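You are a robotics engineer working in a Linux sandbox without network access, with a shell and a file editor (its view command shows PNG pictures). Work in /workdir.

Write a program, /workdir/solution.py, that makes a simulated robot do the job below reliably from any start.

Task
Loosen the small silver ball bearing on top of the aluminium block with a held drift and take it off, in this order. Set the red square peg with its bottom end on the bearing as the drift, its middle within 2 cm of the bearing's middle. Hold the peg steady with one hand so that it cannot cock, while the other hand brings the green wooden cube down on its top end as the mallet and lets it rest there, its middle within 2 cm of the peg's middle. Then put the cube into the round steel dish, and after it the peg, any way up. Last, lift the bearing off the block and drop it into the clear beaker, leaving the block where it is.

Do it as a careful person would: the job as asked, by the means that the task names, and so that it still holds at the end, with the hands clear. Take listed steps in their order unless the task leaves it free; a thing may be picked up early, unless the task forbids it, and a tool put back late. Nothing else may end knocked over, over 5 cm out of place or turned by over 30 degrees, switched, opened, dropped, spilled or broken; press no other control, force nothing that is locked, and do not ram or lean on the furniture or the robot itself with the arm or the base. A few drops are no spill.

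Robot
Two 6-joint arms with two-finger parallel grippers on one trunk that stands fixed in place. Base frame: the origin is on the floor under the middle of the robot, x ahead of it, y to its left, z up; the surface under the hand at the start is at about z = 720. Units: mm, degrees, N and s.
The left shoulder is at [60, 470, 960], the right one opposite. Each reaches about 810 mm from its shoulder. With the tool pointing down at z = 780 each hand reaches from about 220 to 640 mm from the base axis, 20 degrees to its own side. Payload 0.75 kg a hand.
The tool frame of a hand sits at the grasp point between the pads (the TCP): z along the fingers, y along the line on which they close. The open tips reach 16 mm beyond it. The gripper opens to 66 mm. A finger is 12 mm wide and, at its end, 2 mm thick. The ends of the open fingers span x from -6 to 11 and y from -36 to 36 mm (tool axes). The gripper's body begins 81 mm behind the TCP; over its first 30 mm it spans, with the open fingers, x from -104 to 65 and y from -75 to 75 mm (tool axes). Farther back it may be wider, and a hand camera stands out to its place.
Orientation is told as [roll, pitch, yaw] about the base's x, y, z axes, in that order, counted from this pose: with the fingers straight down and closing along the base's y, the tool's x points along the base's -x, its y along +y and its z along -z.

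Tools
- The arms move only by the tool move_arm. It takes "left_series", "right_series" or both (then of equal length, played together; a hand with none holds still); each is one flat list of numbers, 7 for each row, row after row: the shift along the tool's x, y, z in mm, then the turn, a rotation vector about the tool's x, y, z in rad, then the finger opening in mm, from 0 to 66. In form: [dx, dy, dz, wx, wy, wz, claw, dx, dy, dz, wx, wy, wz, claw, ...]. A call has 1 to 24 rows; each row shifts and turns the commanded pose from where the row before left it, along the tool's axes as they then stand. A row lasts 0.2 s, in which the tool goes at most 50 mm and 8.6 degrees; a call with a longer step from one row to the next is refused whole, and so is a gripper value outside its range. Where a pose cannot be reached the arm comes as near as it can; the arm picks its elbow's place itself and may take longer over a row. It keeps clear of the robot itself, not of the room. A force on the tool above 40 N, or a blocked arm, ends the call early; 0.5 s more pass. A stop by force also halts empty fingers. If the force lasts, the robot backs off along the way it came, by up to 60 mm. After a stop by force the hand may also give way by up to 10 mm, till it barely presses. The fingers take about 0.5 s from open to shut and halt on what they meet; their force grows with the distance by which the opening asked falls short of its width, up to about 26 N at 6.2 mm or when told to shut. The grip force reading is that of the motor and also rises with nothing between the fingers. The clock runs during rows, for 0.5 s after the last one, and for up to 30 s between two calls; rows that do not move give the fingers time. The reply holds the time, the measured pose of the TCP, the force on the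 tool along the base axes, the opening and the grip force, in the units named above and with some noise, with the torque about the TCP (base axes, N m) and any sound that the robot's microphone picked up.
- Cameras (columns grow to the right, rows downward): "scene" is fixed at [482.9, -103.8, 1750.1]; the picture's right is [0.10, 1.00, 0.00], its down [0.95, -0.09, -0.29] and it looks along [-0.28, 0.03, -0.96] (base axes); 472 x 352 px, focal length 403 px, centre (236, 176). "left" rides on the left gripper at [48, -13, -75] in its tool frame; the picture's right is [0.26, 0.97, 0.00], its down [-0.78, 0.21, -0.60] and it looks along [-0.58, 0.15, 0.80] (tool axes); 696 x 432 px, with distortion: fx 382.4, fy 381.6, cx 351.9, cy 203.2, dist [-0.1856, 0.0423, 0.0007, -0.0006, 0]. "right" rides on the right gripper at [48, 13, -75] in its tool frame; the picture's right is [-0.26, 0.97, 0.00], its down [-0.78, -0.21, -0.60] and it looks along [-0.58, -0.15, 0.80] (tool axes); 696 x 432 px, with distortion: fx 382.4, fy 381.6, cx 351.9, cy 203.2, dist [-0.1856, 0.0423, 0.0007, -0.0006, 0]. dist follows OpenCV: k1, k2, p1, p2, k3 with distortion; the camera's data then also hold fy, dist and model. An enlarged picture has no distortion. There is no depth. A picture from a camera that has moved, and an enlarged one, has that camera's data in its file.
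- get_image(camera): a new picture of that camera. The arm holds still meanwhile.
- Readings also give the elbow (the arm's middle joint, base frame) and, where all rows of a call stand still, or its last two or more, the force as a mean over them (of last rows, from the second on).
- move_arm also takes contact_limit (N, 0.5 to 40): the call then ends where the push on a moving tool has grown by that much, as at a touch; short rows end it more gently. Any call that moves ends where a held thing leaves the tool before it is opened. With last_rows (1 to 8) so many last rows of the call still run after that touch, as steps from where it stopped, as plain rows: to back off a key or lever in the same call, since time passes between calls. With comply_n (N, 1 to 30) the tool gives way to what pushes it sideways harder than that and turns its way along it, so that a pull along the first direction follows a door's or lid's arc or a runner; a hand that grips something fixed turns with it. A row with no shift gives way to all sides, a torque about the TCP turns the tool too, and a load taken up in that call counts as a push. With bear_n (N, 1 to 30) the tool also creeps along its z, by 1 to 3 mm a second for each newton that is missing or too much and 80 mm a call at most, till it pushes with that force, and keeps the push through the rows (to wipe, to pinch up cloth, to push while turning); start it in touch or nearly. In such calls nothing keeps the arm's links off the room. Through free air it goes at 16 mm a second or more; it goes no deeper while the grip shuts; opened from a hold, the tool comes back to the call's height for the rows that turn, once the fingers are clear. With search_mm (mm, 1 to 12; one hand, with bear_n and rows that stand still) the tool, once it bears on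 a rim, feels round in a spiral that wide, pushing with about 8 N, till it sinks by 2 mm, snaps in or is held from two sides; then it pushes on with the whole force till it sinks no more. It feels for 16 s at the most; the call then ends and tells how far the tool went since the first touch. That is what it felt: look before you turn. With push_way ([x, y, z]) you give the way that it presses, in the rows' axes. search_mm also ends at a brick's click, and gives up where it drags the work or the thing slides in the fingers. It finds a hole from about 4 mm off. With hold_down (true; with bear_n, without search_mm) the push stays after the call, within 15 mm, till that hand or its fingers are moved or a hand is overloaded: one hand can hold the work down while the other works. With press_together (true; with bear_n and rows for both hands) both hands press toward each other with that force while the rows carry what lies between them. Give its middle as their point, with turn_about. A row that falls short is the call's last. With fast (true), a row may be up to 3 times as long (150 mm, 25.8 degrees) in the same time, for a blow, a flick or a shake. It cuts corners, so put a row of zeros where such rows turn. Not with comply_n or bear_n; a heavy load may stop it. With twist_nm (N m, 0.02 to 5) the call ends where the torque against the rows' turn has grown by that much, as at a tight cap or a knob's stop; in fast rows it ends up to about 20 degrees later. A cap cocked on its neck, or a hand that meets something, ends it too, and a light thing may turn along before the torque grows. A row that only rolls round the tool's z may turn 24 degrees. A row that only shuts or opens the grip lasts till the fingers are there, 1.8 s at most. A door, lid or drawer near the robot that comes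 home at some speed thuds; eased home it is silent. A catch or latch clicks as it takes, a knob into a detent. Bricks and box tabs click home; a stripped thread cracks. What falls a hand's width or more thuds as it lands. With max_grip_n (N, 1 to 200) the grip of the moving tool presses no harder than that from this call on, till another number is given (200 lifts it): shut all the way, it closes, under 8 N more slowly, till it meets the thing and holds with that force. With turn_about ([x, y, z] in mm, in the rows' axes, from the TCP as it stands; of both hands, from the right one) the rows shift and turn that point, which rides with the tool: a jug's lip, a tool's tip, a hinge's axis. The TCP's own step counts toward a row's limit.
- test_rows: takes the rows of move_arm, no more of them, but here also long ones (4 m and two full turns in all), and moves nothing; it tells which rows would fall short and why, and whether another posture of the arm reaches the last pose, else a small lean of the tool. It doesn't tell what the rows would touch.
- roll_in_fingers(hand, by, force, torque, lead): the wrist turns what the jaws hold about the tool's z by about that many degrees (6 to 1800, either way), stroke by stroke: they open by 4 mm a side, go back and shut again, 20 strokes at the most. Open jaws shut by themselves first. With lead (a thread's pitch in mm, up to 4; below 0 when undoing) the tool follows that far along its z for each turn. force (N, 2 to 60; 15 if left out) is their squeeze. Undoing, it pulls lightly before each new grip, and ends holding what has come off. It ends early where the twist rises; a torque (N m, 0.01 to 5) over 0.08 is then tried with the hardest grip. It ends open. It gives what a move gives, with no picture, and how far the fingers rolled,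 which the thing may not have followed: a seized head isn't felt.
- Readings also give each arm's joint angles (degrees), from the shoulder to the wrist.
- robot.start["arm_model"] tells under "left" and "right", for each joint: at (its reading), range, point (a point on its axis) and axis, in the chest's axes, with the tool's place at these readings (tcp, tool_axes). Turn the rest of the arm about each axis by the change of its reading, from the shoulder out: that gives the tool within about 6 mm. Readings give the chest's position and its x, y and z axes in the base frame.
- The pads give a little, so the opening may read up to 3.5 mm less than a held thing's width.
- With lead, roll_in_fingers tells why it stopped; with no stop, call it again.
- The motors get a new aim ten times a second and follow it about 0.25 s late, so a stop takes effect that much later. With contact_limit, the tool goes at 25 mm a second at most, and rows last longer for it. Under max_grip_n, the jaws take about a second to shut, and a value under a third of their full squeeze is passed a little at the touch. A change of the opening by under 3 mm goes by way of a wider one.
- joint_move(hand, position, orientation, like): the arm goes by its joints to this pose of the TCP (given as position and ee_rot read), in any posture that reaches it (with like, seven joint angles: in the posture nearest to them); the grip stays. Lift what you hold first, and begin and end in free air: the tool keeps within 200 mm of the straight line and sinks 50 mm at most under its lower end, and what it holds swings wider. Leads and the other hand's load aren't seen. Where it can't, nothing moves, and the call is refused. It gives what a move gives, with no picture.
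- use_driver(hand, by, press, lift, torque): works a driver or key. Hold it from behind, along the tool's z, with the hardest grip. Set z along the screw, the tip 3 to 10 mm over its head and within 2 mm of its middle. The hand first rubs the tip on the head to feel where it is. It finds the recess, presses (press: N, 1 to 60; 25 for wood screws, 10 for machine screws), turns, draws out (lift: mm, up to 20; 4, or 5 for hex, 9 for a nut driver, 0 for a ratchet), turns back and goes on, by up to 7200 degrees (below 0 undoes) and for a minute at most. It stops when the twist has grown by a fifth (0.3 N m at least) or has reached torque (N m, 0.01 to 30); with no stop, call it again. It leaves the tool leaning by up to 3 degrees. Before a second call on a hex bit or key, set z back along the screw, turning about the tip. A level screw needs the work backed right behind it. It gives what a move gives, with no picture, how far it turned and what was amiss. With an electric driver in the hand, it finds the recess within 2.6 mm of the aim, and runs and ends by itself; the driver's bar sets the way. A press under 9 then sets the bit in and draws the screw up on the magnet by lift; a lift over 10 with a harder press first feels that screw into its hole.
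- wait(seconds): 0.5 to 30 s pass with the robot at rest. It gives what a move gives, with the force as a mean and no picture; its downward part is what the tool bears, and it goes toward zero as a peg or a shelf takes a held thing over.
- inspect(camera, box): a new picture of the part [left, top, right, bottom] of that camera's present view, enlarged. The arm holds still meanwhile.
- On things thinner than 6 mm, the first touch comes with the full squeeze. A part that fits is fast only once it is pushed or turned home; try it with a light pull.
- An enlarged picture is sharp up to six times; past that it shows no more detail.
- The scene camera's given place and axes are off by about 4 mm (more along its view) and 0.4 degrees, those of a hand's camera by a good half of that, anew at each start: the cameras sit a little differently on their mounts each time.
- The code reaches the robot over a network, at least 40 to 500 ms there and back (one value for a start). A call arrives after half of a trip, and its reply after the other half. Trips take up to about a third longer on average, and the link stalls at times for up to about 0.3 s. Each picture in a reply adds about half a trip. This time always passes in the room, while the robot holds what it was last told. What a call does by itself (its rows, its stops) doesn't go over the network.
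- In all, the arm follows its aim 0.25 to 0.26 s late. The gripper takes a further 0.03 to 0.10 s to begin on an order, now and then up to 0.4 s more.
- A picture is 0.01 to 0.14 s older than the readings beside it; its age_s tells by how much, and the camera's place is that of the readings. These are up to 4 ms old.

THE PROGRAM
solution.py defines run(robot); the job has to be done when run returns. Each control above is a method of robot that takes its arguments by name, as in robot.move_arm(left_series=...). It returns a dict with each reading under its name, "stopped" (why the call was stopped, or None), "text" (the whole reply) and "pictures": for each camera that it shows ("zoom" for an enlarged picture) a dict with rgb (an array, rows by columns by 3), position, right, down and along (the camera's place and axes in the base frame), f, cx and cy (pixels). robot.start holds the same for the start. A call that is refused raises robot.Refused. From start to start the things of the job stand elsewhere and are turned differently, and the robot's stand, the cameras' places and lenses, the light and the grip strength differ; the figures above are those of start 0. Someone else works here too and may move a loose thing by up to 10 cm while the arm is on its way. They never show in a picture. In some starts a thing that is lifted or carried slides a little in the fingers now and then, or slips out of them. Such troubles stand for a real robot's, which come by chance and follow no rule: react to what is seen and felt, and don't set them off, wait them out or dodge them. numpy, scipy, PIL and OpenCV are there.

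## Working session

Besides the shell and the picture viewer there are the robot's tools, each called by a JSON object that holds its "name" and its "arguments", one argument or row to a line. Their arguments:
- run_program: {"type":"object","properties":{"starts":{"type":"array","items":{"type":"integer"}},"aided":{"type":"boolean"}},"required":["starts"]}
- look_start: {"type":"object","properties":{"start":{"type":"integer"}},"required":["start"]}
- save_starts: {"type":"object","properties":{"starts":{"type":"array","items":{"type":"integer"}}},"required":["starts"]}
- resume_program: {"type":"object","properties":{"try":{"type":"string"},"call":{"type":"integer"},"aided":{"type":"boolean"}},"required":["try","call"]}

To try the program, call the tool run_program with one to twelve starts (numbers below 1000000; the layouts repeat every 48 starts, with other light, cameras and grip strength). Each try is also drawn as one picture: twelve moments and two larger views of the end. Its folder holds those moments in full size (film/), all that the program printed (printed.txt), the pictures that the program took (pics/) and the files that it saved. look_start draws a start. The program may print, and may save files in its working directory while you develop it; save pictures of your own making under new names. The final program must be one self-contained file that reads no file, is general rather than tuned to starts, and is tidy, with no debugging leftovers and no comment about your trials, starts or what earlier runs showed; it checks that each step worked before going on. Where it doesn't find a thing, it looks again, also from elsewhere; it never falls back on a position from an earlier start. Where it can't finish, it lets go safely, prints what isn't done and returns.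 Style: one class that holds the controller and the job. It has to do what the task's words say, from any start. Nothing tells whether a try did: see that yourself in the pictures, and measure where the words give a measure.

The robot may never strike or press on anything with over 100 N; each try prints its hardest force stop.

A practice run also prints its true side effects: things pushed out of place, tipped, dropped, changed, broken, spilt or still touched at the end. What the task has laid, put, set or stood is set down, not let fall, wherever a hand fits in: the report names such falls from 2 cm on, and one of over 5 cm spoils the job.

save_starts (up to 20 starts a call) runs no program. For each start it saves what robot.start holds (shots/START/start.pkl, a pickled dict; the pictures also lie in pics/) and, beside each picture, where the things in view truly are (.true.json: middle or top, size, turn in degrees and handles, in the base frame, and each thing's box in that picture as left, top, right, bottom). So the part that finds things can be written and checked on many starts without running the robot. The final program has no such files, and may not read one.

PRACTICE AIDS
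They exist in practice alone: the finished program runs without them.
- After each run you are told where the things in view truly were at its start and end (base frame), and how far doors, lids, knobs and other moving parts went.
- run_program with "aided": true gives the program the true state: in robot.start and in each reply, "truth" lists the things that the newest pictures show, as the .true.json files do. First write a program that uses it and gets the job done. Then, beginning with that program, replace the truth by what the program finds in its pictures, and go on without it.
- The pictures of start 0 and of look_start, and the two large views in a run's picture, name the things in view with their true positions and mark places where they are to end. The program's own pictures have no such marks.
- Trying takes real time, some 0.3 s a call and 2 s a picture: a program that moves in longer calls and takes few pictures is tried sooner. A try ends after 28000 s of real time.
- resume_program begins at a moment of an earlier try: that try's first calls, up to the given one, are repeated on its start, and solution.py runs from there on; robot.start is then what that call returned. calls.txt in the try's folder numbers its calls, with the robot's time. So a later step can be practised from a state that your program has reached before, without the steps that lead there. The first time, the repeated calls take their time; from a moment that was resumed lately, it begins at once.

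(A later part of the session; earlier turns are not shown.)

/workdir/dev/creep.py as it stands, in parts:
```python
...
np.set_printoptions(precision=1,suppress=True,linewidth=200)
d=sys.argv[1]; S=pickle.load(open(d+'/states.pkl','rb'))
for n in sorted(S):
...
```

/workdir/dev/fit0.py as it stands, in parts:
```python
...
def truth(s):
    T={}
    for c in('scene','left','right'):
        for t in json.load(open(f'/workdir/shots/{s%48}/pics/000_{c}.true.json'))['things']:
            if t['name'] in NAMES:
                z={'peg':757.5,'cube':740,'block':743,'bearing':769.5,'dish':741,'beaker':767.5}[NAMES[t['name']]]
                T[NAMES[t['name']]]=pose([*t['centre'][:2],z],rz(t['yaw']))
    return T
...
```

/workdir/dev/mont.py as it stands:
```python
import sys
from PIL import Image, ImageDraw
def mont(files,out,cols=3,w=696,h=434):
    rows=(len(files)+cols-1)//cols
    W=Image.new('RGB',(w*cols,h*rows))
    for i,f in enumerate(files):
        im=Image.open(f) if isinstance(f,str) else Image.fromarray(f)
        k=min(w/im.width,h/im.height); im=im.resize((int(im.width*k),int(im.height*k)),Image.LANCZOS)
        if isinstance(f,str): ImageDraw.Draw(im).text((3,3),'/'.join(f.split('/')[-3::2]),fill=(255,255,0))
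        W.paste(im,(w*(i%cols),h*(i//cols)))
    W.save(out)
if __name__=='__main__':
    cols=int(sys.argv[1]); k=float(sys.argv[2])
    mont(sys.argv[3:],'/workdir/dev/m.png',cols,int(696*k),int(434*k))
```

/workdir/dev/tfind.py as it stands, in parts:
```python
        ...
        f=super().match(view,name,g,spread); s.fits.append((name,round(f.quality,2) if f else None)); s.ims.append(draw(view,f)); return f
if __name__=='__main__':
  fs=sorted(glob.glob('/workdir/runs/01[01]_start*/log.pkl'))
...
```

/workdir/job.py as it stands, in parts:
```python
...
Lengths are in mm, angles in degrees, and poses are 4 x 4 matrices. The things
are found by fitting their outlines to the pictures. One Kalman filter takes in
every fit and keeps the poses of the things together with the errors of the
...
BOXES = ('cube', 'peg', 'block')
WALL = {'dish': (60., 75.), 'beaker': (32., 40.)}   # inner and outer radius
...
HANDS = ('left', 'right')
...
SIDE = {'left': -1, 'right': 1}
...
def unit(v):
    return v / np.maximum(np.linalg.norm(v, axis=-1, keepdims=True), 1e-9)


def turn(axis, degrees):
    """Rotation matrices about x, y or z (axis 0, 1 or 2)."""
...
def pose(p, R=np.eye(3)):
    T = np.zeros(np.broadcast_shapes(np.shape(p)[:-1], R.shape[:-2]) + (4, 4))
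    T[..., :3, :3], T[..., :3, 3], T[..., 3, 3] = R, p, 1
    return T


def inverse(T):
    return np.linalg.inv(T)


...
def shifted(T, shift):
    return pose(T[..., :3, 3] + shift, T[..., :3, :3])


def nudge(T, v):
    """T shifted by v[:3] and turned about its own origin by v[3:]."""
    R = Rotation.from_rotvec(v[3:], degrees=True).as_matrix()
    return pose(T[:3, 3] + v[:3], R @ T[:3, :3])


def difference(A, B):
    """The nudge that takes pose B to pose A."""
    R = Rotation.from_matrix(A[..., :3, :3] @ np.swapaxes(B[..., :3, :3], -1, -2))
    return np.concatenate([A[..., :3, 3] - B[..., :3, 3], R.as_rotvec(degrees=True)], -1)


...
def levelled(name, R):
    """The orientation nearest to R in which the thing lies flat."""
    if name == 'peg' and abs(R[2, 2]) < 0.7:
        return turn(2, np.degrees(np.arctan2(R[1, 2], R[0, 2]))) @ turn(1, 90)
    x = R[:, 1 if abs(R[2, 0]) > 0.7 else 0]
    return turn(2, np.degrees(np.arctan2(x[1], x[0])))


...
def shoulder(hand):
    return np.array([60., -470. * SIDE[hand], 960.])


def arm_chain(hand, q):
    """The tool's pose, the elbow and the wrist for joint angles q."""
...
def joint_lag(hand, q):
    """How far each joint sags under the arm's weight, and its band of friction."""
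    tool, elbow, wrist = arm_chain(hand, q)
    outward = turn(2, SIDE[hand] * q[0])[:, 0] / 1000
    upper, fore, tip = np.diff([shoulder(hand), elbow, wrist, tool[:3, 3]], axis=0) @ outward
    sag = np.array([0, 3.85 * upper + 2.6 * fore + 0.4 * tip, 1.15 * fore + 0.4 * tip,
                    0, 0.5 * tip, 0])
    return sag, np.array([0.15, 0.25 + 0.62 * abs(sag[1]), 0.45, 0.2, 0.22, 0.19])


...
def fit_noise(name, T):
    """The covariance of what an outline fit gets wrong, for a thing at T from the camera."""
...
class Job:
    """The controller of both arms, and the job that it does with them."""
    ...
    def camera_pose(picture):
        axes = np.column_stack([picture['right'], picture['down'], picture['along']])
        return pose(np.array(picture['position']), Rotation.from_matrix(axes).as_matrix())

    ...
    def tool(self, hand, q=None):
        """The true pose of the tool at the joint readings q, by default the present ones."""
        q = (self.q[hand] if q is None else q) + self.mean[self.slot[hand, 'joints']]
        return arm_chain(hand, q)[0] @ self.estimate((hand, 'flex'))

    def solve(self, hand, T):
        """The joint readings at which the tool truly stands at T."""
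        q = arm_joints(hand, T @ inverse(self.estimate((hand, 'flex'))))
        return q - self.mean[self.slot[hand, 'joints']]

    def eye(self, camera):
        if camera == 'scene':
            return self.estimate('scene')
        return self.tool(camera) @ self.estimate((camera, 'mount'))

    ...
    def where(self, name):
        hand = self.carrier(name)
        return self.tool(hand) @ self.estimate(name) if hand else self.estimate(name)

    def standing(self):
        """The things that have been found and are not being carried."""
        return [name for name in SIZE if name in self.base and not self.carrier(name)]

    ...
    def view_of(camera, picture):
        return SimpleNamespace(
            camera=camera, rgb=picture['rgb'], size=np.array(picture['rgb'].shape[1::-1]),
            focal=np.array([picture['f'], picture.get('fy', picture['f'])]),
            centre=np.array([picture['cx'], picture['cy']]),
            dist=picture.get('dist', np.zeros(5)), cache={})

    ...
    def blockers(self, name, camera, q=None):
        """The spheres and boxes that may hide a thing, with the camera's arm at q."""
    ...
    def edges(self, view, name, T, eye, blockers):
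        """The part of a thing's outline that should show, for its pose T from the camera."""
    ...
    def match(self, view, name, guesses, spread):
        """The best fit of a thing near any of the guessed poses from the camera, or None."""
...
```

```bash
cd /workdir; cat dev/errm.py | head -80; ls runs/013_start98/pics | head -30; head -c 1500 runs/013_start98/calls.txt; cat runs/013_start98/pics/$(ls runs/013_start98/pics | grep right.json | sed -n 2p); ls runs/013_start98/pics | wc -l
```

```text
import sys; sys.path.insert(0,'/workdir/dev')
from fit0 import *
np.set_printoptions(precision=2,suppress=True,linewidth=200)
D=pickle.load(open('dev/fit0.pkl','rb'))
def frames(h,q):
    s=side(h); A=rz(s*q[0]); S=shoulder(h); e=S+A@ry(q[1]+BEND)@[0,0,L1]
    F=A@ry(q[1]+q[2]); w=e+F@[0,0,L2]; G=F@rz(s*q[3]); R=G@ry(q[4])@rz(s*q[5])
    ax=np.array([[0,0,s],A[:,1],A[:,1],s*F[:,2],G[:,1],s*R[:,2]]); pt=np.array([S,S,e,w,w,w]); p=w+R@[0,0,L3]
    return ax,pt,p,R
def design(d,kind):
    ax,pt,p,R=frames(d['h'],d['q'])
    J=np.vstack([np.cross(ax,p-pt).T*np.pi/180,ax.T])
    cols=[J];sg=[2]*6
    c=R@d['Tc'][:3,3]
    M=np.zeros((6,6)); M[:3,:3]=R
    for k in range(3): M[:3,3+k]=np.cross(R[:,k],-c)*np.pi/180; M[3:,3+k]=R[:,k]
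    cols.append(M); sg+=[1.5]*3+[.3]*3
    if 'g' in kind:
        S,e,w=pt[1],pt[2],pt[3]; ms=[((S+e)/2,.8,2),((e+w)/2,.7,4),(w+R[:,2]*90,.8,6)]
        tau=np.array([sum(np.cross(c-pt[j],[0,0,-9.81*m])@ax[j]/1000 for c,m,k in ms if j<k) for j in range(6)])
        cols.append((J*tau)[:,1:5]); sg+=[.5,.5,2,2]
    if 't' in kind:
        M=np.zeros((6,6)); M[:3,:3]=R; M[3:,3:]=R; cols.append(M); sg+=[3]*3+[3]*3
    if 'w' in kind:
        cols.append(np.eye(6)); sg+=[3]*3+[3]*3
    if 'b' in kind:
        sgn=np.tanh((ik(d['h'],d['cmd'])-ik(d['h'],d['T']))/.15); cols.append(J*sgn); sg+=[.2]*6
    if 's' in kind:
        cols.append(J*np.radians(d['q']-[40,30,90,0,50,0])); sg+=[1]*6
    return np.hstack(cols),np.array(sg)
for kind in ['','g','t','w','gt','gw','gb','gs','gtb']:
    R=[];print('---',kind)
    for run in sorted({d['run'] for d in D}):
        for h in('left','right'):
            S=[d for d in D if d['run']==run and d['h']==h and all(v[1]>.7 for k,v in d['info'].items() if k in SIZE) and sum(k in SIZE for k in d['info'])>=1]
            H=0;b=0
            for d in S:
                A,sg=design(d,kind); W=np.linalg.inv(d['C']+np.diag([.3]*3+[.1]*3)**2); H=H+A.T@W@A; b=b+A.T@W@d['x']
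            th=np.linalg.solve(H+np.diag(1/sg**2),b)
            r=np.array([d['x']-design(d,kind)[0]@th for d in S]); R.append(r)
            if kind in('g','gb'): print(run[4:],h[0],len(S),th[:6],th[6:12],th[12:],r.std(0))
    print(np.vstack(R).std(0))
print(np.array([np.mean([d['x'] for d in D if d['run']==run and d['h']==h],0) for run in sorted({d['run'] for d in D}) for h in('left','right')]))
000_left.json
000_left.png
000_right.json
000_right.png
000_scene.json
000_scene.png
004_scene.json
004_scene.png
005_zoom.json
005_zoom.png
006_scene.json
006_scene.png
007_zoom.json
007_zoom.png
008_scene.json
008_scene.png
009_zoom.json
009_zoom.png
010_scene.json
010_scene.png
011_zoom.json
011_zoom.png
013_scene.json
013_scene.png
014_zoom.json
014_zoom.png
015_zoom.json
015_zoom.png
016_left.json
016_left.png
1 2.7 s joint_move
2 5.3 s joint_move
3 5.4 s get_image
4 6.3 s inspect
5 7.0 s get_image
6 7.7 s inspect
7 8.0 s get_image
8 12.6 s inspect
9 13.1 s get_image
10 19.8 s inspect
11 20.4 s get_image
12 22.7 s inspect
13 23.1 s inspect
14 23.6 s get_image
15 24.6 s get_image
16 32.0 s move_arm
17 33.8 s move_arm
18 34.0 s get_image
19 34.6 s get_image
20 36.8 s move_arm
21 39.0 s move_arm
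22 39.1 s get_image
23 42.5 s move_arm
24 42.6 s get_image
25 45.7 s move_arm
26 48.3 s move_arm
27 48.5 s get_image
28 55.1 s move_arm
29 57.0 s move_arm
30 57.1 s get_image
31 57.6 s get_image
32 60.9 s move_arm
33 61.0 s get_image
34 63.2 s move_arm
35 64.8 s move_arm
36 66.3 s move_arm
37 67.7 s move_arm
38 69.2 s move_arm
39 69.3 s get_image
40 72.4 s move_arm
41 72.5 s get_image
42 75.5 s move_arm
43 76.7 s move_arm
44 82.4 s move_arm
45 84.2 s move_arm
46 84.3 s inspect
47 90.5 s move_arm
48 91.5 s move_arm
49 91.7 s get_image
50 92.1 s get_image
51 93.8 s move_arm
52 99.1 s move_arm
53 99.2 s get_image
54 102.4 s move_arm
55 102.6 s get_image
56 105.7 s move_arm
57 105.8 s get_image
58 112.6 s move_arm
59 112.7 s get_image
60 113.1 s inspect
61 113.5 s inspect
62 114.0 s get_image
63 116.2 s inspect
64 118.1 s wait
65 123.1 s move_arm
66 126.3 s move_arm
67 127.6 s move_arm
68 133.3 s move_arm
69 135.5 s move_arm
70 135.7 s inspect
71 136.0 s inspect
72 136.3 s inspect
73 136.6 s inspect
74 136.9 s inspect
75 137.2 s inspect
76 137.4 s get_image
77 138.0 s get_image
78 144.7 s move_arm{"position": [297.0, -528.8, 1098.2], "right": [-0.8232, 0.5629, 0.0735], "down": [0.3992, 0.4818, 0.78], "along": [0.4036, 0.6715, -0.6214], "f": 382.4, "cx": 351.9, "cy": 203.2, "fy": 381.6, "dist": [-0.1856, 0.0423, 0.0007, -0.0006, 0], "model": "radial", "age_s": 0.029}724
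```

```bash
cd /workdir; cat > dev/replay.py <<'E'
import sys,pickle,json,glob,re,copy,os; sys.path[:0]=['/workdir','/workdir/dev']
from job import *
from PIL import Image
np.set_printoptions(precision=1,suppress=True,linewidth=200)
def pictures(d):
    S=pickle.load(open(d+'/states.pkl','rb')); fs=sorted(glob.glob(d+'/pics/*.json'),key=lambda f:int(os.path.basename(f).split('_')[0])); fs=[f for f in fs if not os.path.basename(f).startswith('000') and 'true' not in f]
    assert len(fs)==len(S),(len(fs),len(S))
    return [(n,S[n],f) for n,f in zip(sorted(S),fs)]
def load(f):
    j=json.load(open(f)); j['rgb']=np.array(Image.open(f[:-4]+'png').convert('RGB')); return j
class Fake:
    Refused=KeyError
    def __init__(s,d):
        s.start=pickle.load(open('/workdir/shots/0/start.pkl','rb'))
        for c in('scene','left','right'): s.start['pictures'][c]=load(f'{d}/pics/000_{c}.json')
def restore(j,st):
    for k,v in st.items():
        if k not in('camera','truth'): setattr(j,k,copy.deepcopy(v))
def true_pose(name,t,belief):
    R=levelled(name,belief[:3,:3])
    if t.get('tilt') and name!='bearing': return None
    if name in BOXES:
        y0=np.degrees(np.arctan2(R[1,0],R[0,0])); per=180 if name=='block' else 90
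        d=(t['yaw']-y0+per/2)%per-per/2
        if abs(d)>30: d=(d+45)%90-45
        R=turn(2,y0+d)
    c=np.array(t['centre'],float); c[2]=np.mean(t['foot_top_z'])
    return pose(c,R)
if __name__=='__main__':
  out=[]
  for d in sys.argv[2:]:
    j=Job(Fake(d)); last={}
    for n,st,f in pictures(d):
        h=st['camera']
        if h=='scene' or n>330: continue
        pic=load(f); view=j.view_of(h,pic); restore(j,st)
        lag=difference(j.camera_pose(pic),arm_chain(h,j.q[h])[0]@j.base[h,'mount'])
        ms=[]
        for name in ['fingers']+j.standing():
            if name=='fingers' and (j.load[h] or j.holder==h): continue
            if name in WALL: continue
            T=j.tool(h) if name=='fingers' else j.where(name)
            g=inverse(j.eye(h))@T
            if g[2,3]<30: continue
            e=j.edges(view,name,g,j.eye(h),j.blockers(name,h))
            if e.share<.6 or e.count<14 or (name=='bearing' and e.scale<.9): continue
            sp=np.diag(np.square([2,2,3,.5,.5,.5] if name=='fingers' else [8,8,8,3,3,3]))
            fit=j.match(view,name,[g],sp)
            if not fit or fit.quality<.68: continue
            if name!='fingers':
                if name not in st['truth']: continue
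                T=true_pose(name,st['truth'][name],T)
                if T is None: continue
            ms.append((name,nudge(g,fit.nudge),fit.cov,T,fit.quality))
        out.append(dict(run=d,n=n,h=h,q=j.q[h],prev=last.get(h,j.q[h]),side=st.get('friction',{}).get(h),mount=j.base[h,'mount'],ms=ms,lag=lag,load=j.load[h],holder=j.holder==h)); last[h]=j.q[h]
  pickle.dump(out,open(sys.argv[1],'wb'))
E
export OMP_NUM_THREADS=1 OPENBLAS_NUM_THREADS=1; python3 dev/replay.py dev/r0.pkl runs/013_start97 runs/013_start100 runs/012_start97 & python3 dev/replay.py dev/r1.pkl runs/013_start98 runs/013_start99; wait; python3 - <<'E'
import pickle,numpy as np
np.set_printoptions(precision=2,suppress=True,linewidth=200)
D=pickle.load(open('/workdir/dev/r0.pkl','rb'))+pickle.load(open('/workdir/dev/r1.pkl','rb'))
L=np.array([d['lag'] for d in D]); print(len(D),L.std(0),abs(L).max(0))
E
```

```text
362 [0.6  0.73 0.47 0.09 0.09 0.07] [3.2  2.06 2.5  0.34 0.41 0.28]
```

```bash
cd /workdir; cat > dev/errm2.py <<'E'
import sys,pickle; sys.path[:0]=['/workdir','/workdir/dev']
from job import *
np.set_printoptions(precision=1,suppress=True,linewidth=220)
D=sum((pickle.load(open(f,'rb')) for f in sys.argv[1].split(',')),[])
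def gravity(h,q):
    def U(q):
        T,e,w=arm_chain(h,q); S=shoulder(h)
        return 9.81e-3*(.8*(S+e)[2]/2+.7*(e+w)[2]/2+.8*(T@[0,0,-120,1])[2]+.1*(T@[55,0,-80,1])[2])
    return np.array([-(U(q+.01*e)-U(q))/np.radians(.01) for e in np.eye(6)])
def feats(d,kind):
    "columns acting on (6 joints, 6 tool nudge, 6 mount nudge)"
    I=np.eye(18); cols=[I[:,:6],I[:,12:]]; sg=[2.5]*6+[2,2,3.5,.35,.35,.35]
    tau=gravity(d['h'],d['q'])
    if 'g' in kind: cols.append(I[:,1:5]*tau[1:5]); sg+=[.5,.5,2,2]
    if 'b' in kind:
        s=d['side'] if d.get('side') is not None else np.tanh((d['q']-d['prev'])/.5)
        cols.append(I[:,:6]*s); sg+=[.5]*6
    if 'p' in kind: cols.append(I[:,3:6]*np.tanh(tau[3:]/.02)); sg+=[1]*3
    if 's' in kind: cols.append(I[:,:6]*np.radians(d['q']-[30,30,90,0,50,0])); sg+=[1]*6
    if 'h' in kind: cols+= [I[:,:6]*np.sin(np.radians(d['q'])),I[:,:6]*np.cos(np.radians(d['q']))]; sg+=[1]*12
    if 't' in kind: cols.append(I[:,6:12]); sg+=[3]*6
    return np.hstack(cols),np.array(sg)
def system(d):
    h=d['h']; rows=[]
    def rel(x,T,name):
        tool=arm_chain(h,d['q']+x[:6])[0]@nudge(np.eye(4),x[6:12]); m=nudge(d['mount'],x[12:])
        return inverse(m) if name=='fingers' else inverse(tool@m)@T
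    for name,M,cov,T,ql in d['ms']:
        g=rel(d['x0'],T,name); J=np.array([difference(rel(d['x0']+.01*e,T,name),g)/.01 for e in np.eye(18)]).T
        C=cov+fit_noise(name,M)+(0 if name=='fingers' else np.diag([.4]*3+[.3]*3)**2)
        if name=='bearing': C[3:,3:]+=1e4*np.eye(3)
        rows.append((J,difference(M,g)+J@d['x0'],C,name))
    return rows
for kind in sys.argv[2].split(','):
  print('---',kind); tot=[]
  for run in sorted({d['run'] for d in D}):
    for h in HANDS:
        S=[d for d in D if d['run']==run and d['h']==h and d['ms']]
        if len(S)<6: continue
        for d in S: d.setdefault('x0',np.zeros(18))
        for it in range(2):
            H=0;b=0
            for d in S:
                if it==1 and 'done' not in d: d['rows']=system(d); d['done']=1
                if 'rows' not in d: d['rows']=system(d)
                A,sg=feats(d,kind)
                for J,y,C,name in d['rows']:
                    W=np.linalg.inv(C); H=H+A.T@J.T@W@J@A; b=b+A.T@J.T@W@y
            th=np.linalg.solve(H+np.diag(1/sg**2),b)
            for d in S:
                if 'done' not in d: d['x0']=feats(d,kind)[0]@th
        chi=[];res=[]
        for d in S:
            x=feats(d,kind)[0]@th
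            for J,y,C,name in d['rows']:
                if name!='fingers':
                    r=y-J@x; chi.append(r@np.linalg.solve(C,r))
                    E=arm_chain(h,d['q'])[0]@d['mount']; res.append(E[:3,:3]@r[:3])
                    if len(sys.argv)>3 and chi[-1]>8: print('     ',d['n'],name,f'{chi[-1]:.0f}',res[-1],d['q'])
        tot+=chi; print(run[5:],h[0],len(S),f'chi {np.mean(chi):.1f} max {max(chi):.0f}',th[:6],th[12:])
  print('mean',np.mean(tot))
E
export OMP_NUM_THREADS=1 OPENBLAS_NUM_THREADS=1; python3 dev/errm2.py dev/r0.pkl,dev/r1.pkl ,g,b,p,s,h,gb,gbs
```

```text
--- 
012_start97 l 19 chi 8.5 max 36 [-0.2 -0.7  1.1  1.3 -1.4 -0.1] []
012_start97 r 15 chi 9.0 max 22 [-0.  -0.1  0.2  0.1 -0.1  2.2] []
013_start100 l 15 chi 6.2 max 10 [ 0.1 -0.8  1.   0.7 -1.4 -2. ] []
013_start97 l 48 chi 7.5 max 39 [-0.2 -0.7  1.1  1.2 -1.4 -0.1] []
013_start97 r 25 chi 8.7 max 26 [-0.2 -0.6  0.6 -0.1 -0.3  2.1] []
013_start98 l 21 chi 4.0 max 16 [-0.1 -0.4  0.3  0.4 -0.1 -4.3] []
013_start98 r 36 chi 11.9 max 34 [ 1.1 -1.3  2.3 -0.6 -4.1 -1.6] []
013_start99 l 7 chi 4.6 max 7 [ 1.  -0.9  1.1 -1.4 -1.7 -1.5] []
013_start99 r 45 chi 5.4 max 30 [-0.9 -0.3  0.6  2.4 -0.5 -0.1] []
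mean 7.6092851531258825
--- g
012_start97 l 19 chi 6.9 max 20 [-0.2 -2.1  0.5  1.2 -1.7 -0.3] [ 0.1  0.3  0.7 -0.4]
012_start97 r 15 chi 7.3 max 19 [-0.1 -0.8  0.1  0.4  0.1  2.3] [0.1 0.  3.1 0.3]
013_start100 l 15 chi 4.4 max 10 [ 0.1 -1.8  2.5  0.6 -1.1 -2. ] [ 0.1 -0.5  0.8  0.6]
013_start97 l 48 chi 6.8 max 25 [-0.2 -1.5  0.5  1.2 -1.6 -0.4] [ 0.1  0.2  0.3 -1. ]
013_start97 r 25 chi 6.8 max 24 [-0.3 -0.4  1.3  0.1  0.9  2.3] [ 0.  -0.5  2.7  2.3]
013_start98 l 21 chi 3.7 max 15 [-0.1 -1.1  0.   0.5 -0.1 -4.4] [ 0.1  0.1  0.8 -0. ]
013_start98 r 36 chi 7.4 max 24 [ 1.2 -2.7  2.  -0.7 -4.  -1.5] [ 0.2  0.1  1.3 -1.3]
013_start99 l 7 chi 4.0 max 7 [ 1.  -1.2 -0.4 -1.3 -1.7 -1.5] [ 0.   0.4  1.2 -0.3]
013_start99 r 45 chi 2.8 max 11 [-0.8 -1.5  0.8  2.1 -0.1  0.1] [ 0.1 -0.1  0.3  1.5]
mean 5.80641964894732
--- b
012_start97 l 19 chi 8.2 max 33 [-0.2 -0.7  1.1  1.3 -1.5 -0. ] [ 0.  -0.  -0.  -0.  -0.1 -0.2]
012_start97 r 15 chi 7.9 max 20 [-0.  -0.2  0.3  0.  -0.1  2.2] [-0.  -0.  -0.  -0.   0.1  0.2]
013_start100 l 15 chi 5.3 max 11 [ 0.1 -0.8  1.   0.7 -1.4 -2. ] [ 0.  -0.  -0.   0.  -0.1 -0.1]
013_start97 l 48 chi 7.4 max 43 [-0.2 -0.7  1.1  1.2 -1.4 -0.2] [ 0. -0.  0. -0. -0.  0.]
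013_start97 r 25 chi 7.9 max 24 [-0.3 -0.5  0.3  0.   0.1  2. ] [ 0.1  0.1  0.1 -0.  -0.1  0. ]
013_start98 l 21 chi 4.0 max 16 [-0.1 -0.4  0.4  0.4 -0.1 -4.3] [-0. -0. -0. -0. -0. -0.]
013_start98 r 36 chi 11.4 max 37 [ 1.2 -1.4  2.3 -0.6 -4.1 -1.6] [-0.   0.  -0.   0.1  0.1 -0.2]
013_start99 l 7 chi 3.5 max 7 [ 1.  -1.   1.3 -1.4 -1.8 -1.4] [ 0.  -0.1 -0.1  0.1  0.2  0.1]
013_start99 r 45 chi 5.2 max 31 [-0.9 -0.4  0.7  2.4 -0.5 -0. ] [ 0.  0. -0.  0.  0.  0.]
mean 7.215411767571512
--- p
012_start97 l 19 chi 8.2 max 34 [-0.2 -0.7  1.   1.4 -1.4 -0.1] [ 0.1 -0.1  0.3]
012_start97 r 15 chi 8.7 max 19 [-0.  -0.1  0.2  0.1 -0.   2.1] [-0.  -0.1 -1. ]
013_start100 l 15 chi 5.8 max 11 [ 0.1 -0.8  1.   0.7 -1.4 -2.1] [-0.1 -0.1 -1.2]
013_start97 l 48 chi 6.9 max 37 [-0.2 -0.8  1.1  1.3 -1.4 -0.2] [ 0.2 -0.1 -0.3]
013_start97 r 25 chi 8.6 max 25 [-0.2 -0.6  0.6 -0.  -0.2  2.1] [ 0. -0. -1.]
013_start98 l 21 chi 4.0 max 16 [-0.1 -0.4  0.3  0.3 -0.1 -4.2] [-0.  -0.   0.8]
013_start98 r 36 chi 9.1 max 33 [ 1.1 -1.2  2.  -0.5 -3.8 -1.6] [ 0.2 -0.3 -2.8]
013_start99 l 7 chi 4.3 max 8 [ 0.9 -0.8  1.  -1.  -1.6 -1.6] [ 0.5 -0.2 -0.1]
013_start99 r 45 chi 4.9 max 25 [-0.9 -0.5  0.8  2.4 -0.7 -0.1] [-0.1  0.2 -1.6]
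mean 6.8681030655778175
--- s
012_start97 l 19 chi 7.1 max 18 [-0.3 -1.   1.2  1.3 -1.4 -0.1] [ 0.2  0.5  0.  -0.1 -0.3  0.3]
012_start97 r 15 chi 6.3 max 19 [ 0.  -0.4  0.1 -0.   0.3  2.4] [ 0.   0.6 -0.5 -0.9  0.8 -0.2]
013_start100 l 15 chi 3.9 max 9 [ 0.  -1.   1.1  0.6 -1.3 -2.2] [ 0.1  0.8  0.3  0.  -0.2 -0.1]
013_start97 l 48 chi 6.0 max 19 [-0.3 -1.2  1.6  1.2 -1.3 -0.1] [ 0.4  0.6  0.3  0.  -0.8  0.4]
013_start97 r 25 chi 6.7 max 25 [-0.1 -0.3 -0.3  0.   1.   1.3] [ 0.3  0.7  0.4 -1.2 -0.2 -0.8]
013_start98 l 21 chi 3.5 max 16 [-0.3 -0.6  0.5  0.5  0.1 -4.6] [ 0.2  0.5  0.3  0.  -0.4  0. ]
013_start98 r 36 chi 5.6 max 19 [ 1.1 -1.5  2.  -0.7 -3.8 -1.7] [ 0.4  1.  -0.1 -0.7  0.8 -0. ]
013_start99 l 7 chi 2.7 max 5 [ 0.7 -1.3  1.1 -1.6 -1.2 -2.3] [ 0.9  0.9  0.1  0.1  0.7 -0.2]
013_start99 r 45 chi 2.8 max 10 [-0.9 -0.4  0.3  2.3  0.2 -0.5] [ 0.2  0.6 -0.  -0.2 -0.4 -0.3]
mean 5.1715715282480215
--- h
012_start97 l 19 chi 6.0 max 15 [ 0.2 -1.8  1.   1.9 -0.4 -0.2] [ 0.2  1.3  0.5 -0.3 -1.   0.4 -0.8 -0.1 -0.4 -0.8 -0.3  0.8]
012_start97 r 15 chi 6.0 max 19 [ 0.9 -1.  -0.4 -0.5  0.8  2.9] [-0.4  0.8  0.5 -1.   0.2 -0.1 -0.8  0.2  0.6  0.3 -0.9 -0.3]
013_start100 l 15 chi 2.9 max 7 [-0.3 -0.4  1.3  0.7 -1.1 -3.1] [ 0.5  0.5 -0.2  0.2 -0.4 -0.4  0.  -1.1 -0.4 -0.   0.2  1.1]
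013_start97 l 48 chi 5.3 max 17 [-0.1 -1.4  1.3  1.8 -0.7 -0.5] [ 0.3  0.8  0.5 -0.1 -1.2  0.4 -0.4 -0.6 -0.1 -0.7  0.2  1.2]
013_start97 r 25 chi 6.6 max 25 [ 0.1 -0.7 -1.2 -1.   1.1  2. ] [ 0.3  0.6  0.9 -0.8 -0.2 -0.4 -0.4  0.  -0.3  0.9 -0.1 -0.5]
013_start98 l 21 chi 3.4 max 15 [-0.5  0.1  0.6  0.4  0.3 -4.1] [ 0.3  0.  -0.2 -0.1 -0.5  0.6  0.  -0.8 -0.2  0.1  0.3 -0. ]
013_start98 r 36 chi 5.3 max 19 [ 1.4 -1.4  2.5 -0.9 -1.7 -1.5] [ 0.1  0.7 -0.5 -0.7 -1.5 -0.  -0.5 -0.5  0.2  0.2 -1.5 -0.5]
013_start99 l 7 chi 2.6 max 5 [ 0.4 -0.9  0.9 -1.3 -0.7 -1.9] [ 0.9  0.5  0.3 -0.1 -0.1  0.2 -0.2 -0.7  0.  -0.2 -0.8 -0.5]
013_start99 r 45 chi 2.7 max 10 [-0.9 -0.3  0.5  1.8  0.8 -0.2] [ 0.1  0.3 -0.3 -0.  -0.9 -0.2 -0.2 -0.3  0.1  0.5 -0.  -0.3]
mean 4.74649347078389
--- gb
012_start97 l 19 chi 6.4 max 19 [-0.2 -2.   0.9  1.3 -1.5 -0.2] [ 0.1  0.1  1.2 -0.4  0.   0.  -0.1  0.1  0.1 -0.1]
012_start97 r 15 chi 6.8 max 19 [-0.  -0.9  0.4  0.  -0.   2.4] [ 0.1 -0.   0.9  0.6 -0.   0.   0.  -0.   0.1  0.2]
013_start100 l 15 chi 3.4 max 9 [ 0.1 -2.1  2.2  0.4 -1.2 -2. ] [ 0.2 -0.4 -0.2  0.6  0.   0.   0.   0.1 -0.1 -0.1]
013_start97 l 48 chi 6.2 max 22 [-0.3 -1.8  0.8  1.3 -1.6 -0.5] [ 0.1  0.1  0.3 -1.4  0.   0.   0.   0.1  0.   0. ]
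013_start97 r 25 chi 6.5 max 24 [-0.3 -0.4  2.2 -0.   1.   2.3] [ 0.  -0.8  1.7  1.8  0.1  0.1  0.   0.   0.1  0. ]
013_start98 l 21 chi 3.7 max 16 [-0.1 -1.   0.   0.6 -0.1 -4.3] [ 0.1  0.1  1.2  0.  -0.   0.  -0.   0.  -0.  -0.1]
013_start98 r 36 chi 7.1 max 25 [ 1.2 -2.8  1.9 -0.7 -4.  -1.5] [ 0.2  0.1  1.6 -1.3 -0.   0.   0.   0.1 -0.  -0. ]
013_start99 l 7 chi 3.2 max 6 [ 1.  -1.5  1.2 -1.3 -1.5 -1.4] [ 0.1 -0.   1.6 -0.1  0.  -0.1 -0.1  0.   0.2  0.1]
013_start99 r 45 chi 2.7 max 9 [-0.8 -1.6  0.8  2.1 -0.1  0.1] [ 0.1 -0.1  0.2  1.6 -0.   0.   0.  -0.   0.   0. ]
mean 5.421004393196617
--- gbs
012_start97 l 19 chi 5.8 max 15 [-0.3 -2.6  1.3  1.2 -1.5 -0. ] [ 0.2  0.   1.7 -0.8  0.   0.  -0.   0.   0.1 -0.1  0.5  0.3  0.5  0.6 -0.   0.4]
012_start97 r 15 chi 5.8 max 18 [ 0.  -1.6  0.7 -0.4  0.4  2.6] [ 0.2 -0.2 -1.4  1.2 -0.   0.   0.   0.   0.   0.1  0.  -0.  -0.2 -1.   1.  -0.2]
013_start100 l 15 chi 2.9 max 7 [ 0.1  0.2  1.7  0.5 -1.2 -2.1] [-0.2 -0.2 -0.1  0.4  0.   0.   0.1  0.1 -0.1 -0.2  0.1  1.5 -0.  -0.   0.  -0.1]
013_start97 l 48 chi 5.0 max 15 [-0.4  0.5  0.5  1.2 -1.7 -0.2] [-0.2  0.3  1.6 -1.6  0.   0.   0.1 -0.   0.1 -0.1  0.4  1.6 -0.3  0.9 -0.3  0.5]
013_start97 r 25 chi 6.3 max 24 [-0.3 -0.8  1.3 -0.1  1.   1.5] [ 0.1 -0.5 -0.8  1.9  0.1  0.1  0.1  0.   0.1  0.  -0.2  0.   0.  -1.7  0.2 -0.8]
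013_start98 l 21 chi 3.3 max 16 [-0.4  0.1 -0.4  0.7  0.1 -4.1] [-0.1  0.3  0.5 -0.4 -0.   0.   0.   0.   0.  -0.2  0.4  0.9  0.4 -0.  -0.4  0.3]
013_start98 r 36 chi 5.3 max 19 [ 1.1 -1.6  2.3 -0.7 -3.8 -1.7] [ 0.  -0.1  0.4 -0.1 -0.   0.   0.   0.  -0.1  0.   0.4  0.6 -0.2 -0.6  0.9  0. ]
013_start99 l 7 chi 2.3 max 5 [ 0.6 -1.   1.3 -1.5 -1.  -2.6] [-0.  -0.1  0.5 -0.3  0.  -0.   0.   0.1  0.3  0.3  0.9  0.8 -0.2  0.   0.4 -0.3]
013_start99 r 45 chi 2.3 max 8 [-0.9 -1.   0.5  2.3 -0.2 -0.7] [ 0.1  0.  -1.1  1.5 -0.   0.   0.  -0.   0.   0.2  0.2  0.6  0.2 -0.7  0.1 -0.5]
mean 4.517971094436423
```

```bash
cd /workdir; cat > dev/errm3.py <<'E'
import sys,pickle,os; sys.path[:0]=['/workdir','/workdir/dev']
from job import *
np.set_printoptions(precision=2,suppress=True,linewidth=220)
D=sum((pickle.load(open(f,'rb')) for f in sys.argv[1].split(',')),[])
D=[d for d in D if d['ms']]
def levers(h,q):
    tool,elbow,wrist=arm_chain(h,q); out=turn(2,SIDE[h]*q[0])[:,0]/1000
    return np.diff([shoulder(h),elbow,wrist,tool[:3,3]],axis=0)@out
def gravity(h,q):
    def U(q):
        T,e,w=arm_chain(h,q); S=shoulder(h)
        return 9.81e-3*(.8*(S+e)[2]/2+.7*(e+w)[2]/2+.8*(T@[0,0,-120,1])[2])
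    return np.array([-(U(q+.01*e)-U(q))/np.radians(.01) for e in np.eye(6)])
N=27
def system(d):
    h=d['h']; rows=[]
    def rel(x,T,name):
        tool,e,w=arm_chain(h,d['q']+x[:6]); 
        tool=shifted(tool,x[18:21]*[1,SIDE[h],1]+x[21]*unit(e-shoulder(h))+x[22]*unit(w-e))@nudge(np.eye(4),x[6:12]); m=nudge(d['mount'],x[12:18])
        if name=='fingers': return inverse(m)
        M=inverse(tool@m)@T; M[:3,3]*=1+.01*x[23+['cube','peg','block','bearing'].index(name)]; return M
    for name,M,cov,T,ql in d['ms']:
        g=rel(d['x0'],T,name); J=np.array([difference(rel(d['x0']+.01*e,T,name),g)/.01 for e in np.eye(N)]).T
        C=cov+fit_noise(name,M)+(0 if name=='fingers' else np.diag([.4]*3+[.3]*3)**2)
        if name=='bearing': C[3:,3:]+=1e4*np.eye(3)
        rows.append((J,difference(M,g)+J@d['x0'],C,name))
    return rows
groups=sorted({(d['run'].split('start')[1],d['h']) for d in D})
I=np.eye(N)
def feats(d,kind):
    tau=d['tau']; G=[np.zeros((N,0))];sg=[]
    if 'm' in kind: G.append(I[:,:6]); sg+=[3]*6
    if 'g' in kind: G.append(I[:,1:5]*tau[1:5]); sg+=[.5,.5,2,2]
    if 'b' in kind: G.append(I[:,18:21]); sg+=[10]*3
    if 'l' in kind: G.append(I[:,[21,22,8]]); sg+=[10]*3
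    if 'd' in kind: G.append(I[:,23:27]); sg+=[2]*4
    L=[I[:,:6],I[:,12:18]]; sl=[1.2,1.5,1.5,2.5,2.5,2.5]+[2,2,3.5,.35,.35,.35]
    if 'G' in kind: L.append(I[:,1:5]*tau[1:5]); sl+=[.1,.2,1,1]
    if 'B' in kind: L.append(I[:,18:21]); sl+=[4]*3
    if 'S' in kind: L.append(I[:,:6]*np.radians(d['q']-[30,30,90,0,50,0])); sl+=[.5]*6
    if 'T' in kind: L.append(I[:,6:12]); sl+=[2]*3+[1]*3
    G=np.hstack(G); L=np.hstack(L); k=groups.index((d['run'].split('start')[1],d['h']))
    A=np.zeros((N,len(sg)+len(sl)*len(groups))); A[:,:len(sg)]=G; A[:,len(sg)+k*len(sl):len(sg)+(k+1)*len(sl)]=L
    return A,np.array(sg+sl*len(groups)),len(sg),len(sl)
def solve(kind):
    H=0;b=0
    for d in D:
        A,sg,ng,nl=feats(d,kind)
        for J,y,C,name in d['rows']:
            r=y-J@d['x0']; w=1/(1+r@np.linalg.solve(C,r)/25) if d['x0'].any() else 1
            W=w*np.linalg.inv(C); H=H+A.T@(J.T@W@J)@A; b=b+A.T@(J.T@W@y)
    P=H+np.diag(1/sg**2); th=np.linalg.solve(P,b)
    return th,ng,nl,b@th-np.linalg.slogdet(P)[1]-2*np.log(sg).sum()
cache=sys.argv[1].replace(',','_').replace('dev/','')+'.rows'; cache='dev/'+cache[-80:]
if os.path.exists(cache): D=pickle.load(open(cache,'rb'))
else:
    for d in D: d['x0']=np.zeros(N); d['tau']=gravity(d['h'],d['q']); d['rows']=system(d)
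    th=solve('mgd')[0]
    for d in D: d['x0']=feats(d,'mgd')[0]@th; d['rows']=system(d)
    pickle.dump(D,open(cache,'wb'))
e0=None
for kind in sys.argv[2].split(','):
    th,ng,nl,ev=solve(kind); e0=e0 or ev
    chi=[(lambda r:r@np.linalg.solve(C,r))(y-J@feats(d,kind)[0]@th) for d in D for J,y,C,name in d['rows'] if name!='fingers']
    print(f'{kind:6s} ev {ev-e0:.0f} chi {np.mean(chi):.2f}',th[:ng],'| local sd',th[ng:].reshape(-1,nl).std(0))
    if len(sys.argv)>3:
        for g,t in zip(groups,th[ng:].reshape(-1,nl)): print(g,t)
E
export OMP_NUM_THREADS=1 OPENBLAS_NUM_THREADS=1; python3 dev/errm3.py dev/r0.pkl,dev/r1.pkl ,m,g,b,l,d,mg,mgd,mgb,mgl,mgdb,mgdl,mgdG,mgdB,mgdS,mgdT
```

```text
       ev 0 chi 7.95 [] | local sd [0.62 0.37 0.72 1.13 1.53 2.24 1.11 1.06 2.5  0.19 0.13 0.13]
m      ev -14 chi 7.95 [ 0.1  -0.58  0.76  0.24 -0.9  -0.48] | local sd [0.62 0.37 0.72 1.13 1.52 2.23 1.11 1.05 2.5  0.19 0.13 0.13]
g      ev 228 chi 6.92 [ 0.09  0.03  0.81 -0.04] | local sd [0.63 0.43 0.77 1.12 1.58 2.32 1.12 1.11 2.49 0.21 0.12 0.13]
b      ev 441 chi 6.23 [-2.42 -2.03  1.63] | local sd [0.62 0.35 0.71 1.15 1.59 2.36 1.12 1.12 2.49 0.2  0.12 0.12]
l      ev 478 chi 6.12 [-0.97 -2.14 -2.43] | local sd [0.62 0.39 0.75 1.14 1.58 2.31 1.14 1.12 2.48 0.2  0.1  0.13]
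d      ev 728 chi 5.21 [2.78 1.9  1.02 2.39] | local sd [0.6  0.43 0.79 1.14 1.54 2.27 1.12 1.06 2.49 0.19 0.12 0.13]
mg     ev 219 chi 6.92 [ 0.09 -1.33  0.7   0.25 -0.83 -0.52  0.09  0.03  0.81 -0.04] | local sd [0.63 0.43 0.76 1.12 1.57 2.31 1.12 1.11 2.49 0.21 0.12 0.13]
mgd    ev 788 chi 4.84 [ 0.14 -0.75  0.39  0.17 -0.8  -0.51  0.05  0.04 -0.15 -0.61  2.7   1.79  1.01  2.34] | local sd [0.6  0.46 0.8  1.15 1.56 2.35 1.14 1.09 2.49 0.2  0.12 0.13]
mgb    ev 435 chi 6.08 [ 0.04 -0.36 -0.03  0.26 -0.7  -0.58  0.03  0.04  0.6  -0.01 -2.36 -1.66  0.97] | local sd [0.62 0.37 0.71 1.15 1.58 2.35 1.12 1.12 2.49 0.2  0.12 0.13]
mgl    ev 475 chi 5.97 [ 0.14  0.95 -0.21  0.13 -0.72 -0.52 -0.06 -0.12  0.02 -0.11 -0.57 -4.07 -2.75] | local sd [0.62 0.38 0.73 1.15 1.55 2.3  1.14 1.11 2.49 0.19 0.1  0.13]
mgdb   ev 838 chi 4.58 [ 0.08 -0.6   0.17  0.2  -0.68 -0.53  0.04  0.02 -0.08 -0.48 -1.38 -0.62 -0.65  2.48  1.56  0.91  2.22] | local sd [0.6  0.44 0.8  1.15 1.59 2.37 1.13 1.11 2.48 0.2  0.11 0.12]
mgdl   ev 881 chi 4.41 [ 0.15  0.6  -0.05  0.15 -0.72 -0.51 -0.04 -0.11 -0.15 -0.31 -0.38 -3.38 -0.64  2.6   1.49  1.01  2.29] | local sd [0.61 0.43 0.79 1.16 1.57 2.34 1.13 1.1  2.48 0.19 0.11 0.13]
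mgdG   ev 838 chi 4.34 [ 0.15 -0.78  0.48  0.13 -0.73 -0.47  0.06 -0.01 -0.09 -0.3   2.57  1.74  0.97  2.27] | local sd [0.61 0.62 0.85 1.11 1.56 2.32 1.13 1.09 2.48 0.19 0.1  0.12 0.05 0.14 0.31 0.71]
mgdB   ev 1052 chi 3.39 [ 0.03 -0.33  0.25  0.17 -0.8  -0.6   0.03 -0.   -0.02 -0.25  2.55  1.37  0.81  1.99] | local sd [0.46 0.3  0.16 1.12 1.21 2.36 1.13 1.1  2.46 0.17 0.1  0.12 4.52 0.86 1.64]
mgdS   ev 876 chi 3.91 [ 0.11 -0.48  0.41  0.2  -0.82 -0.59  0.01  0.06  0.33 -0.61  2.7   1.6   0.94  2.11] | local sd [0.59 0.51 0.77 1.14 1.47 2.37 1.13 1.08 2.46 0.18 0.11 0.11 0.23 0.28 0.18 0.16 0.32 0.22]
mgdT   ev 868 chi 4.10 [ 0.17 -0.86  0.64  0.17 -0.75 -0.46  0.06 -0.02 -0.06 -0.5   2.51  1.51  0.78  2.05] | local sd [0.58 0.43 0.61 1.11 1.5  2.01 1.13 1.11 2.47 0.16 0.08 0.12 1.24 1.38 0.83 0.22 0.16 0.23]
```

```bash
cd /workdir; export OMP_NUM_THREADS=1 OPENBLAS_NUM_THREADS=1; python3 dev/errm3.py dev/r0.pkl,dev/r1.pkl dB v; python3 dev/errm3.py dev/r0.pkl,dev/r1.pkl dB,dBg,dBl,dBG,dBS,dBT,dBm; python3 - <<'E'
import pickle
for k in (1,2,3,4):
    s=pickle.load(open(f'/workdir/shots/{k}/start.pkl','rb')); print([ (kk,v) for kk,v in s.items() if 'chest' in kk]); print(s['arm_model']['left'] if k==1 else '')
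E
```

```text
dB     ev 0 chi 3.41 [2.51 1.33 0.77 1.95] | local sd [0.45 0.28 0.18 1.12 1.2  2.34 1.13 1.1  2.46 0.17 0.1  0.12 4.62 0.83 1.7 ]
('100', 'left') [-0.2  -0.03 -0.09  0.55 -1.26 -2.25 -0.87  0.56  0.31  0.04 -0.13 -0.27 -5.3  -1.11  0.98]
('100', 'right') [ 0.14 -0.02  0.46 -0.63  0.83  3.16 -0.01  1.42  2.11 -0.05 -0.09 -0.02  5.77  1.06  1.97]
('97', 'left') [-0.41 -0.01 -0.02  1.16 -1.29 -0.36 -1.72  0.77  2.52 -0.14 -0.22 -0.03 -4.67 -0.41  1.02]
('97', 'right') [ 0.3   0.51 -0.06 -0.19 -0.01  2.44 -0.85 -2.08  3.28 -0.14 -0.02  0.14  2.56 -1.36  4.51]
('98', 'left') [-0.08 -0.21  0.05  0.4   0.04 -4.32  0.39  0.02 -2.17  0.19 -0.07  0.03  0.01 -0.57 -0.06]
('98', 'right') [ 0.44  0.04  0.1  -0.8  -3.35 -2.06  0.63  1.   -4.52 -0.25 -0.12  0.03 -9.89 -0.91  1.65]
('99', 'left') [ 0.71 -0.46  0.32 -1.44 -1.44 -1.76 -1.85  0.41 -1.02  0.18  0.03  0.14 -3.56  0.78 -0.84]
('99', 'right') [-0.78  0.37  0.1   2.29 -0.47 -0.09  1.63 -1.15 -0.78  0.23  0.12  0.02 -0.35 -0.95  3.84]
dB     ev 0 chi 3.41 [2.51 1.33 0.77 1.95] | local sd [0.45 0.28 0.18 1.12 1.2  2.34 1.13 1.1  2.46 0.17 0.1  0.12 4.62 0.83 1.7 ]
dBg    ev -14 chi 3.39 [ 0.02  0.   -0.02 -0.25  2.55  1.37  0.81  1.99] | local sd [0.45 0.29 0.14 1.12 1.21 2.36 1.13 1.1  2.46 0.17 0.1  0.12 4.52 0.87 1.65]
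dBl    ev -7 chi 3.37 [ 0.26 -0.74 -0.9   2.4   1.11  0.67  1.85] | local sd [0.45 0.29 0.2  1.12 1.2  2.32 1.13 1.1  2.46 0.17 0.1  0.12 4.53 0.79 1.72]
dBG    ev -25 chi 3.30 [2.5  1.35 0.82 1.96] | local sd [0.42 0.27 0.24 1.09 1.27 2.34 1.13 1.11 2.46 0.17 0.09 0.11 0.01 0.1  0.33 0.39 4.53 0.78 1.58]
dBS    ev -45 chi 3.18 [2.51 1.32 0.75 1.97] | local sd [0.45 0.3  0.16 1.13 1.26 2.45 1.14 1.1  2.45 0.17 0.08 0.12 4.16 1.22 1.68 0.12 0.15 0.18 0.11 0.14 0.22]
dBT    ev -56 chi 3.22 [2.4  1.26 0.72 1.85] | local sd [0.41 0.31 0.22 1.09 1.3  1.99 1.13 1.11 2.47 0.16 0.08 0.12 4.28 1.25 1.84 0.78 0.54 0.72 0.16 0.12 0.26]
dBm    ev -17 chi 3.41 [ 0.02  0.02  0.11  0.15 -0.81 -0.6   2.51  1.33  0.77  1.95] | local sd [0.45 0.29 0.19 1.11 1.19 2.34 1.13 1.1  2.46 0.17 0.1  0.12 4.62 0.83 1.7 ]
[('chest position', [0.0, -0.1, 960.1]), ('chest axes', [[1.0, 0.0, 0.0], [0.0, 1.0, 0.0], [0.0, 0.0, 1.0]])]
{'at': [49.91, 5.93, 0.0, 77.79, -0.01, 96.92, 49.8], 'range': [[-175.0, 175.0], [-104.0, 70.0], [0.0, 0.0], [2.0, 178.0], [-175.0, 175.0], [-105.0, 126.0], [-175.0, 175.0]], 'point': [[60.0, 470.0, -48.0], [60.0, 470.0, 0.0], [60.0, 470.0, 0.0], [118.1, 401.0, 292.2], [246.1, 248.9, 314.1], [310.1, 172.8, 325.1], [309.4, 173.7, 220.3]], 'axis': [[0.0, 0.0, -1.0], [0.765, 0.644, 0.0], [0.0, 0.0, 0.0], [0.765, 0.644, 0.0], [-0.6401, 0.7604, -0.1094], [0.765, 0.644, 0.0001], [0.0071, -0.0085, 0.9999]], 'slides': [False, False, False, False, False, False, False], 'tcp': [308.8, 174.5, 125.3], 'tool_axes': [[-1.0, 0.0011, 0.0063], [0.0012, 1.0, 0.0085], [-0.0063, 0.0085, -0.9999]]}
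[('chest position', [-0.2, 0.0, 960.0]), ('chest axes', [[1.0, 0.0, 0.0], [0.0, 1.0, 0.0], [0.0, 0.0, 1.0]])]

[('chest position', [-0.0, 0.1, 960.0]), ('chest axes', [[1.0, 0.0, 0.0], [0.0, 1.0, 0.0], [0.0, 0.0, 1.0]])]

[('chest position', [0.0, 0.0, 960.1]), ('chest axes', [[1.0, -0.0002, 0.0], [0.0002, 1.0, 0.0], [0.0, 0.0, 1.0]])]
```

```bash
cd /workdir; export OMP_NUM_THREADS=1 OPENBLAS_NUM_THREADS=1; python3 - <<'E'
import sys; sys.path[:0]=['/workdir','/workdir/dev']
from fit0 import truth
import numpy as np
for k in (9,11,26,33,34,35,44):
    t=truth(k); print(k,{n:(T[:2,3].round().tolist(),round(np.degrees(np.arctan2(T[1,0],T[0,0])))) for n,T in t.items() if n!='bearing'})
E
python3 dev/mont.py 3 1.2 shots/{9,11,33,34,35,44}/pics/000_scene.png
```

```text
9 {'peg': ([493.0, 209.0], 29), 'cube': ([479.0, -346.0], -108), 'dish': ([260.0, -84.0], 95), 'beaker': ([341.0, 96.0], 86), 'block': ([420.0, -50.0], -90)}
11 {'peg': ([545.0, 82.0], 135), 'cube': ([549.0, -220.0], -132), 'dish': ([364.0, -296.0], 40), 'beaker': ([447.0, 184.0], -6), 'block': ([470.0, -50.0], -90)}
26 {'peg': ([497.0, 205.0], -98), 'cube': ([509.0, -308.0], 82), 'dish': ([362.0, -255.0], -103), 'beaker': ([426.0, 106.0], 74), 'block': ([470.0, -50.0], -90)}
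33 {'peg': ([613.0, 141.0], 64), 'cube': ([572.0, -198.0], -65), 'dish': ([347.0, -144.0], 73), 'beaker': ([405.0, 164.0], 135), 'block': ([520.0, 50.0], -90)}
34 {'peg': ([588.0, 153.0], 2), 'cube': ([588.0, -252.0], -81), 'dish': ([362.0, -140.0], -106), 'beaker': ([363.0, 34.0], -90), 'block': ([470.0, 0.0], -90)}
35 {'peg': ([478.0, 18.0], 31), 'cube': ([556.0, -130.0], 141), 'dish': ([294.0, -234.0], -10), 'beaker': ([302.0, 164.0], -61), 'block': ([470.0, -100.0], -90)}
44 {'peg': ([444.0, 194.0], 126), 'cube': ([519.0, -190.0], 9), 'dish': ([323.0, -240.0], 143), 'beaker': ([391.0, 106.0], 119), 'block': ([470.0, 0.0], -90)}
```

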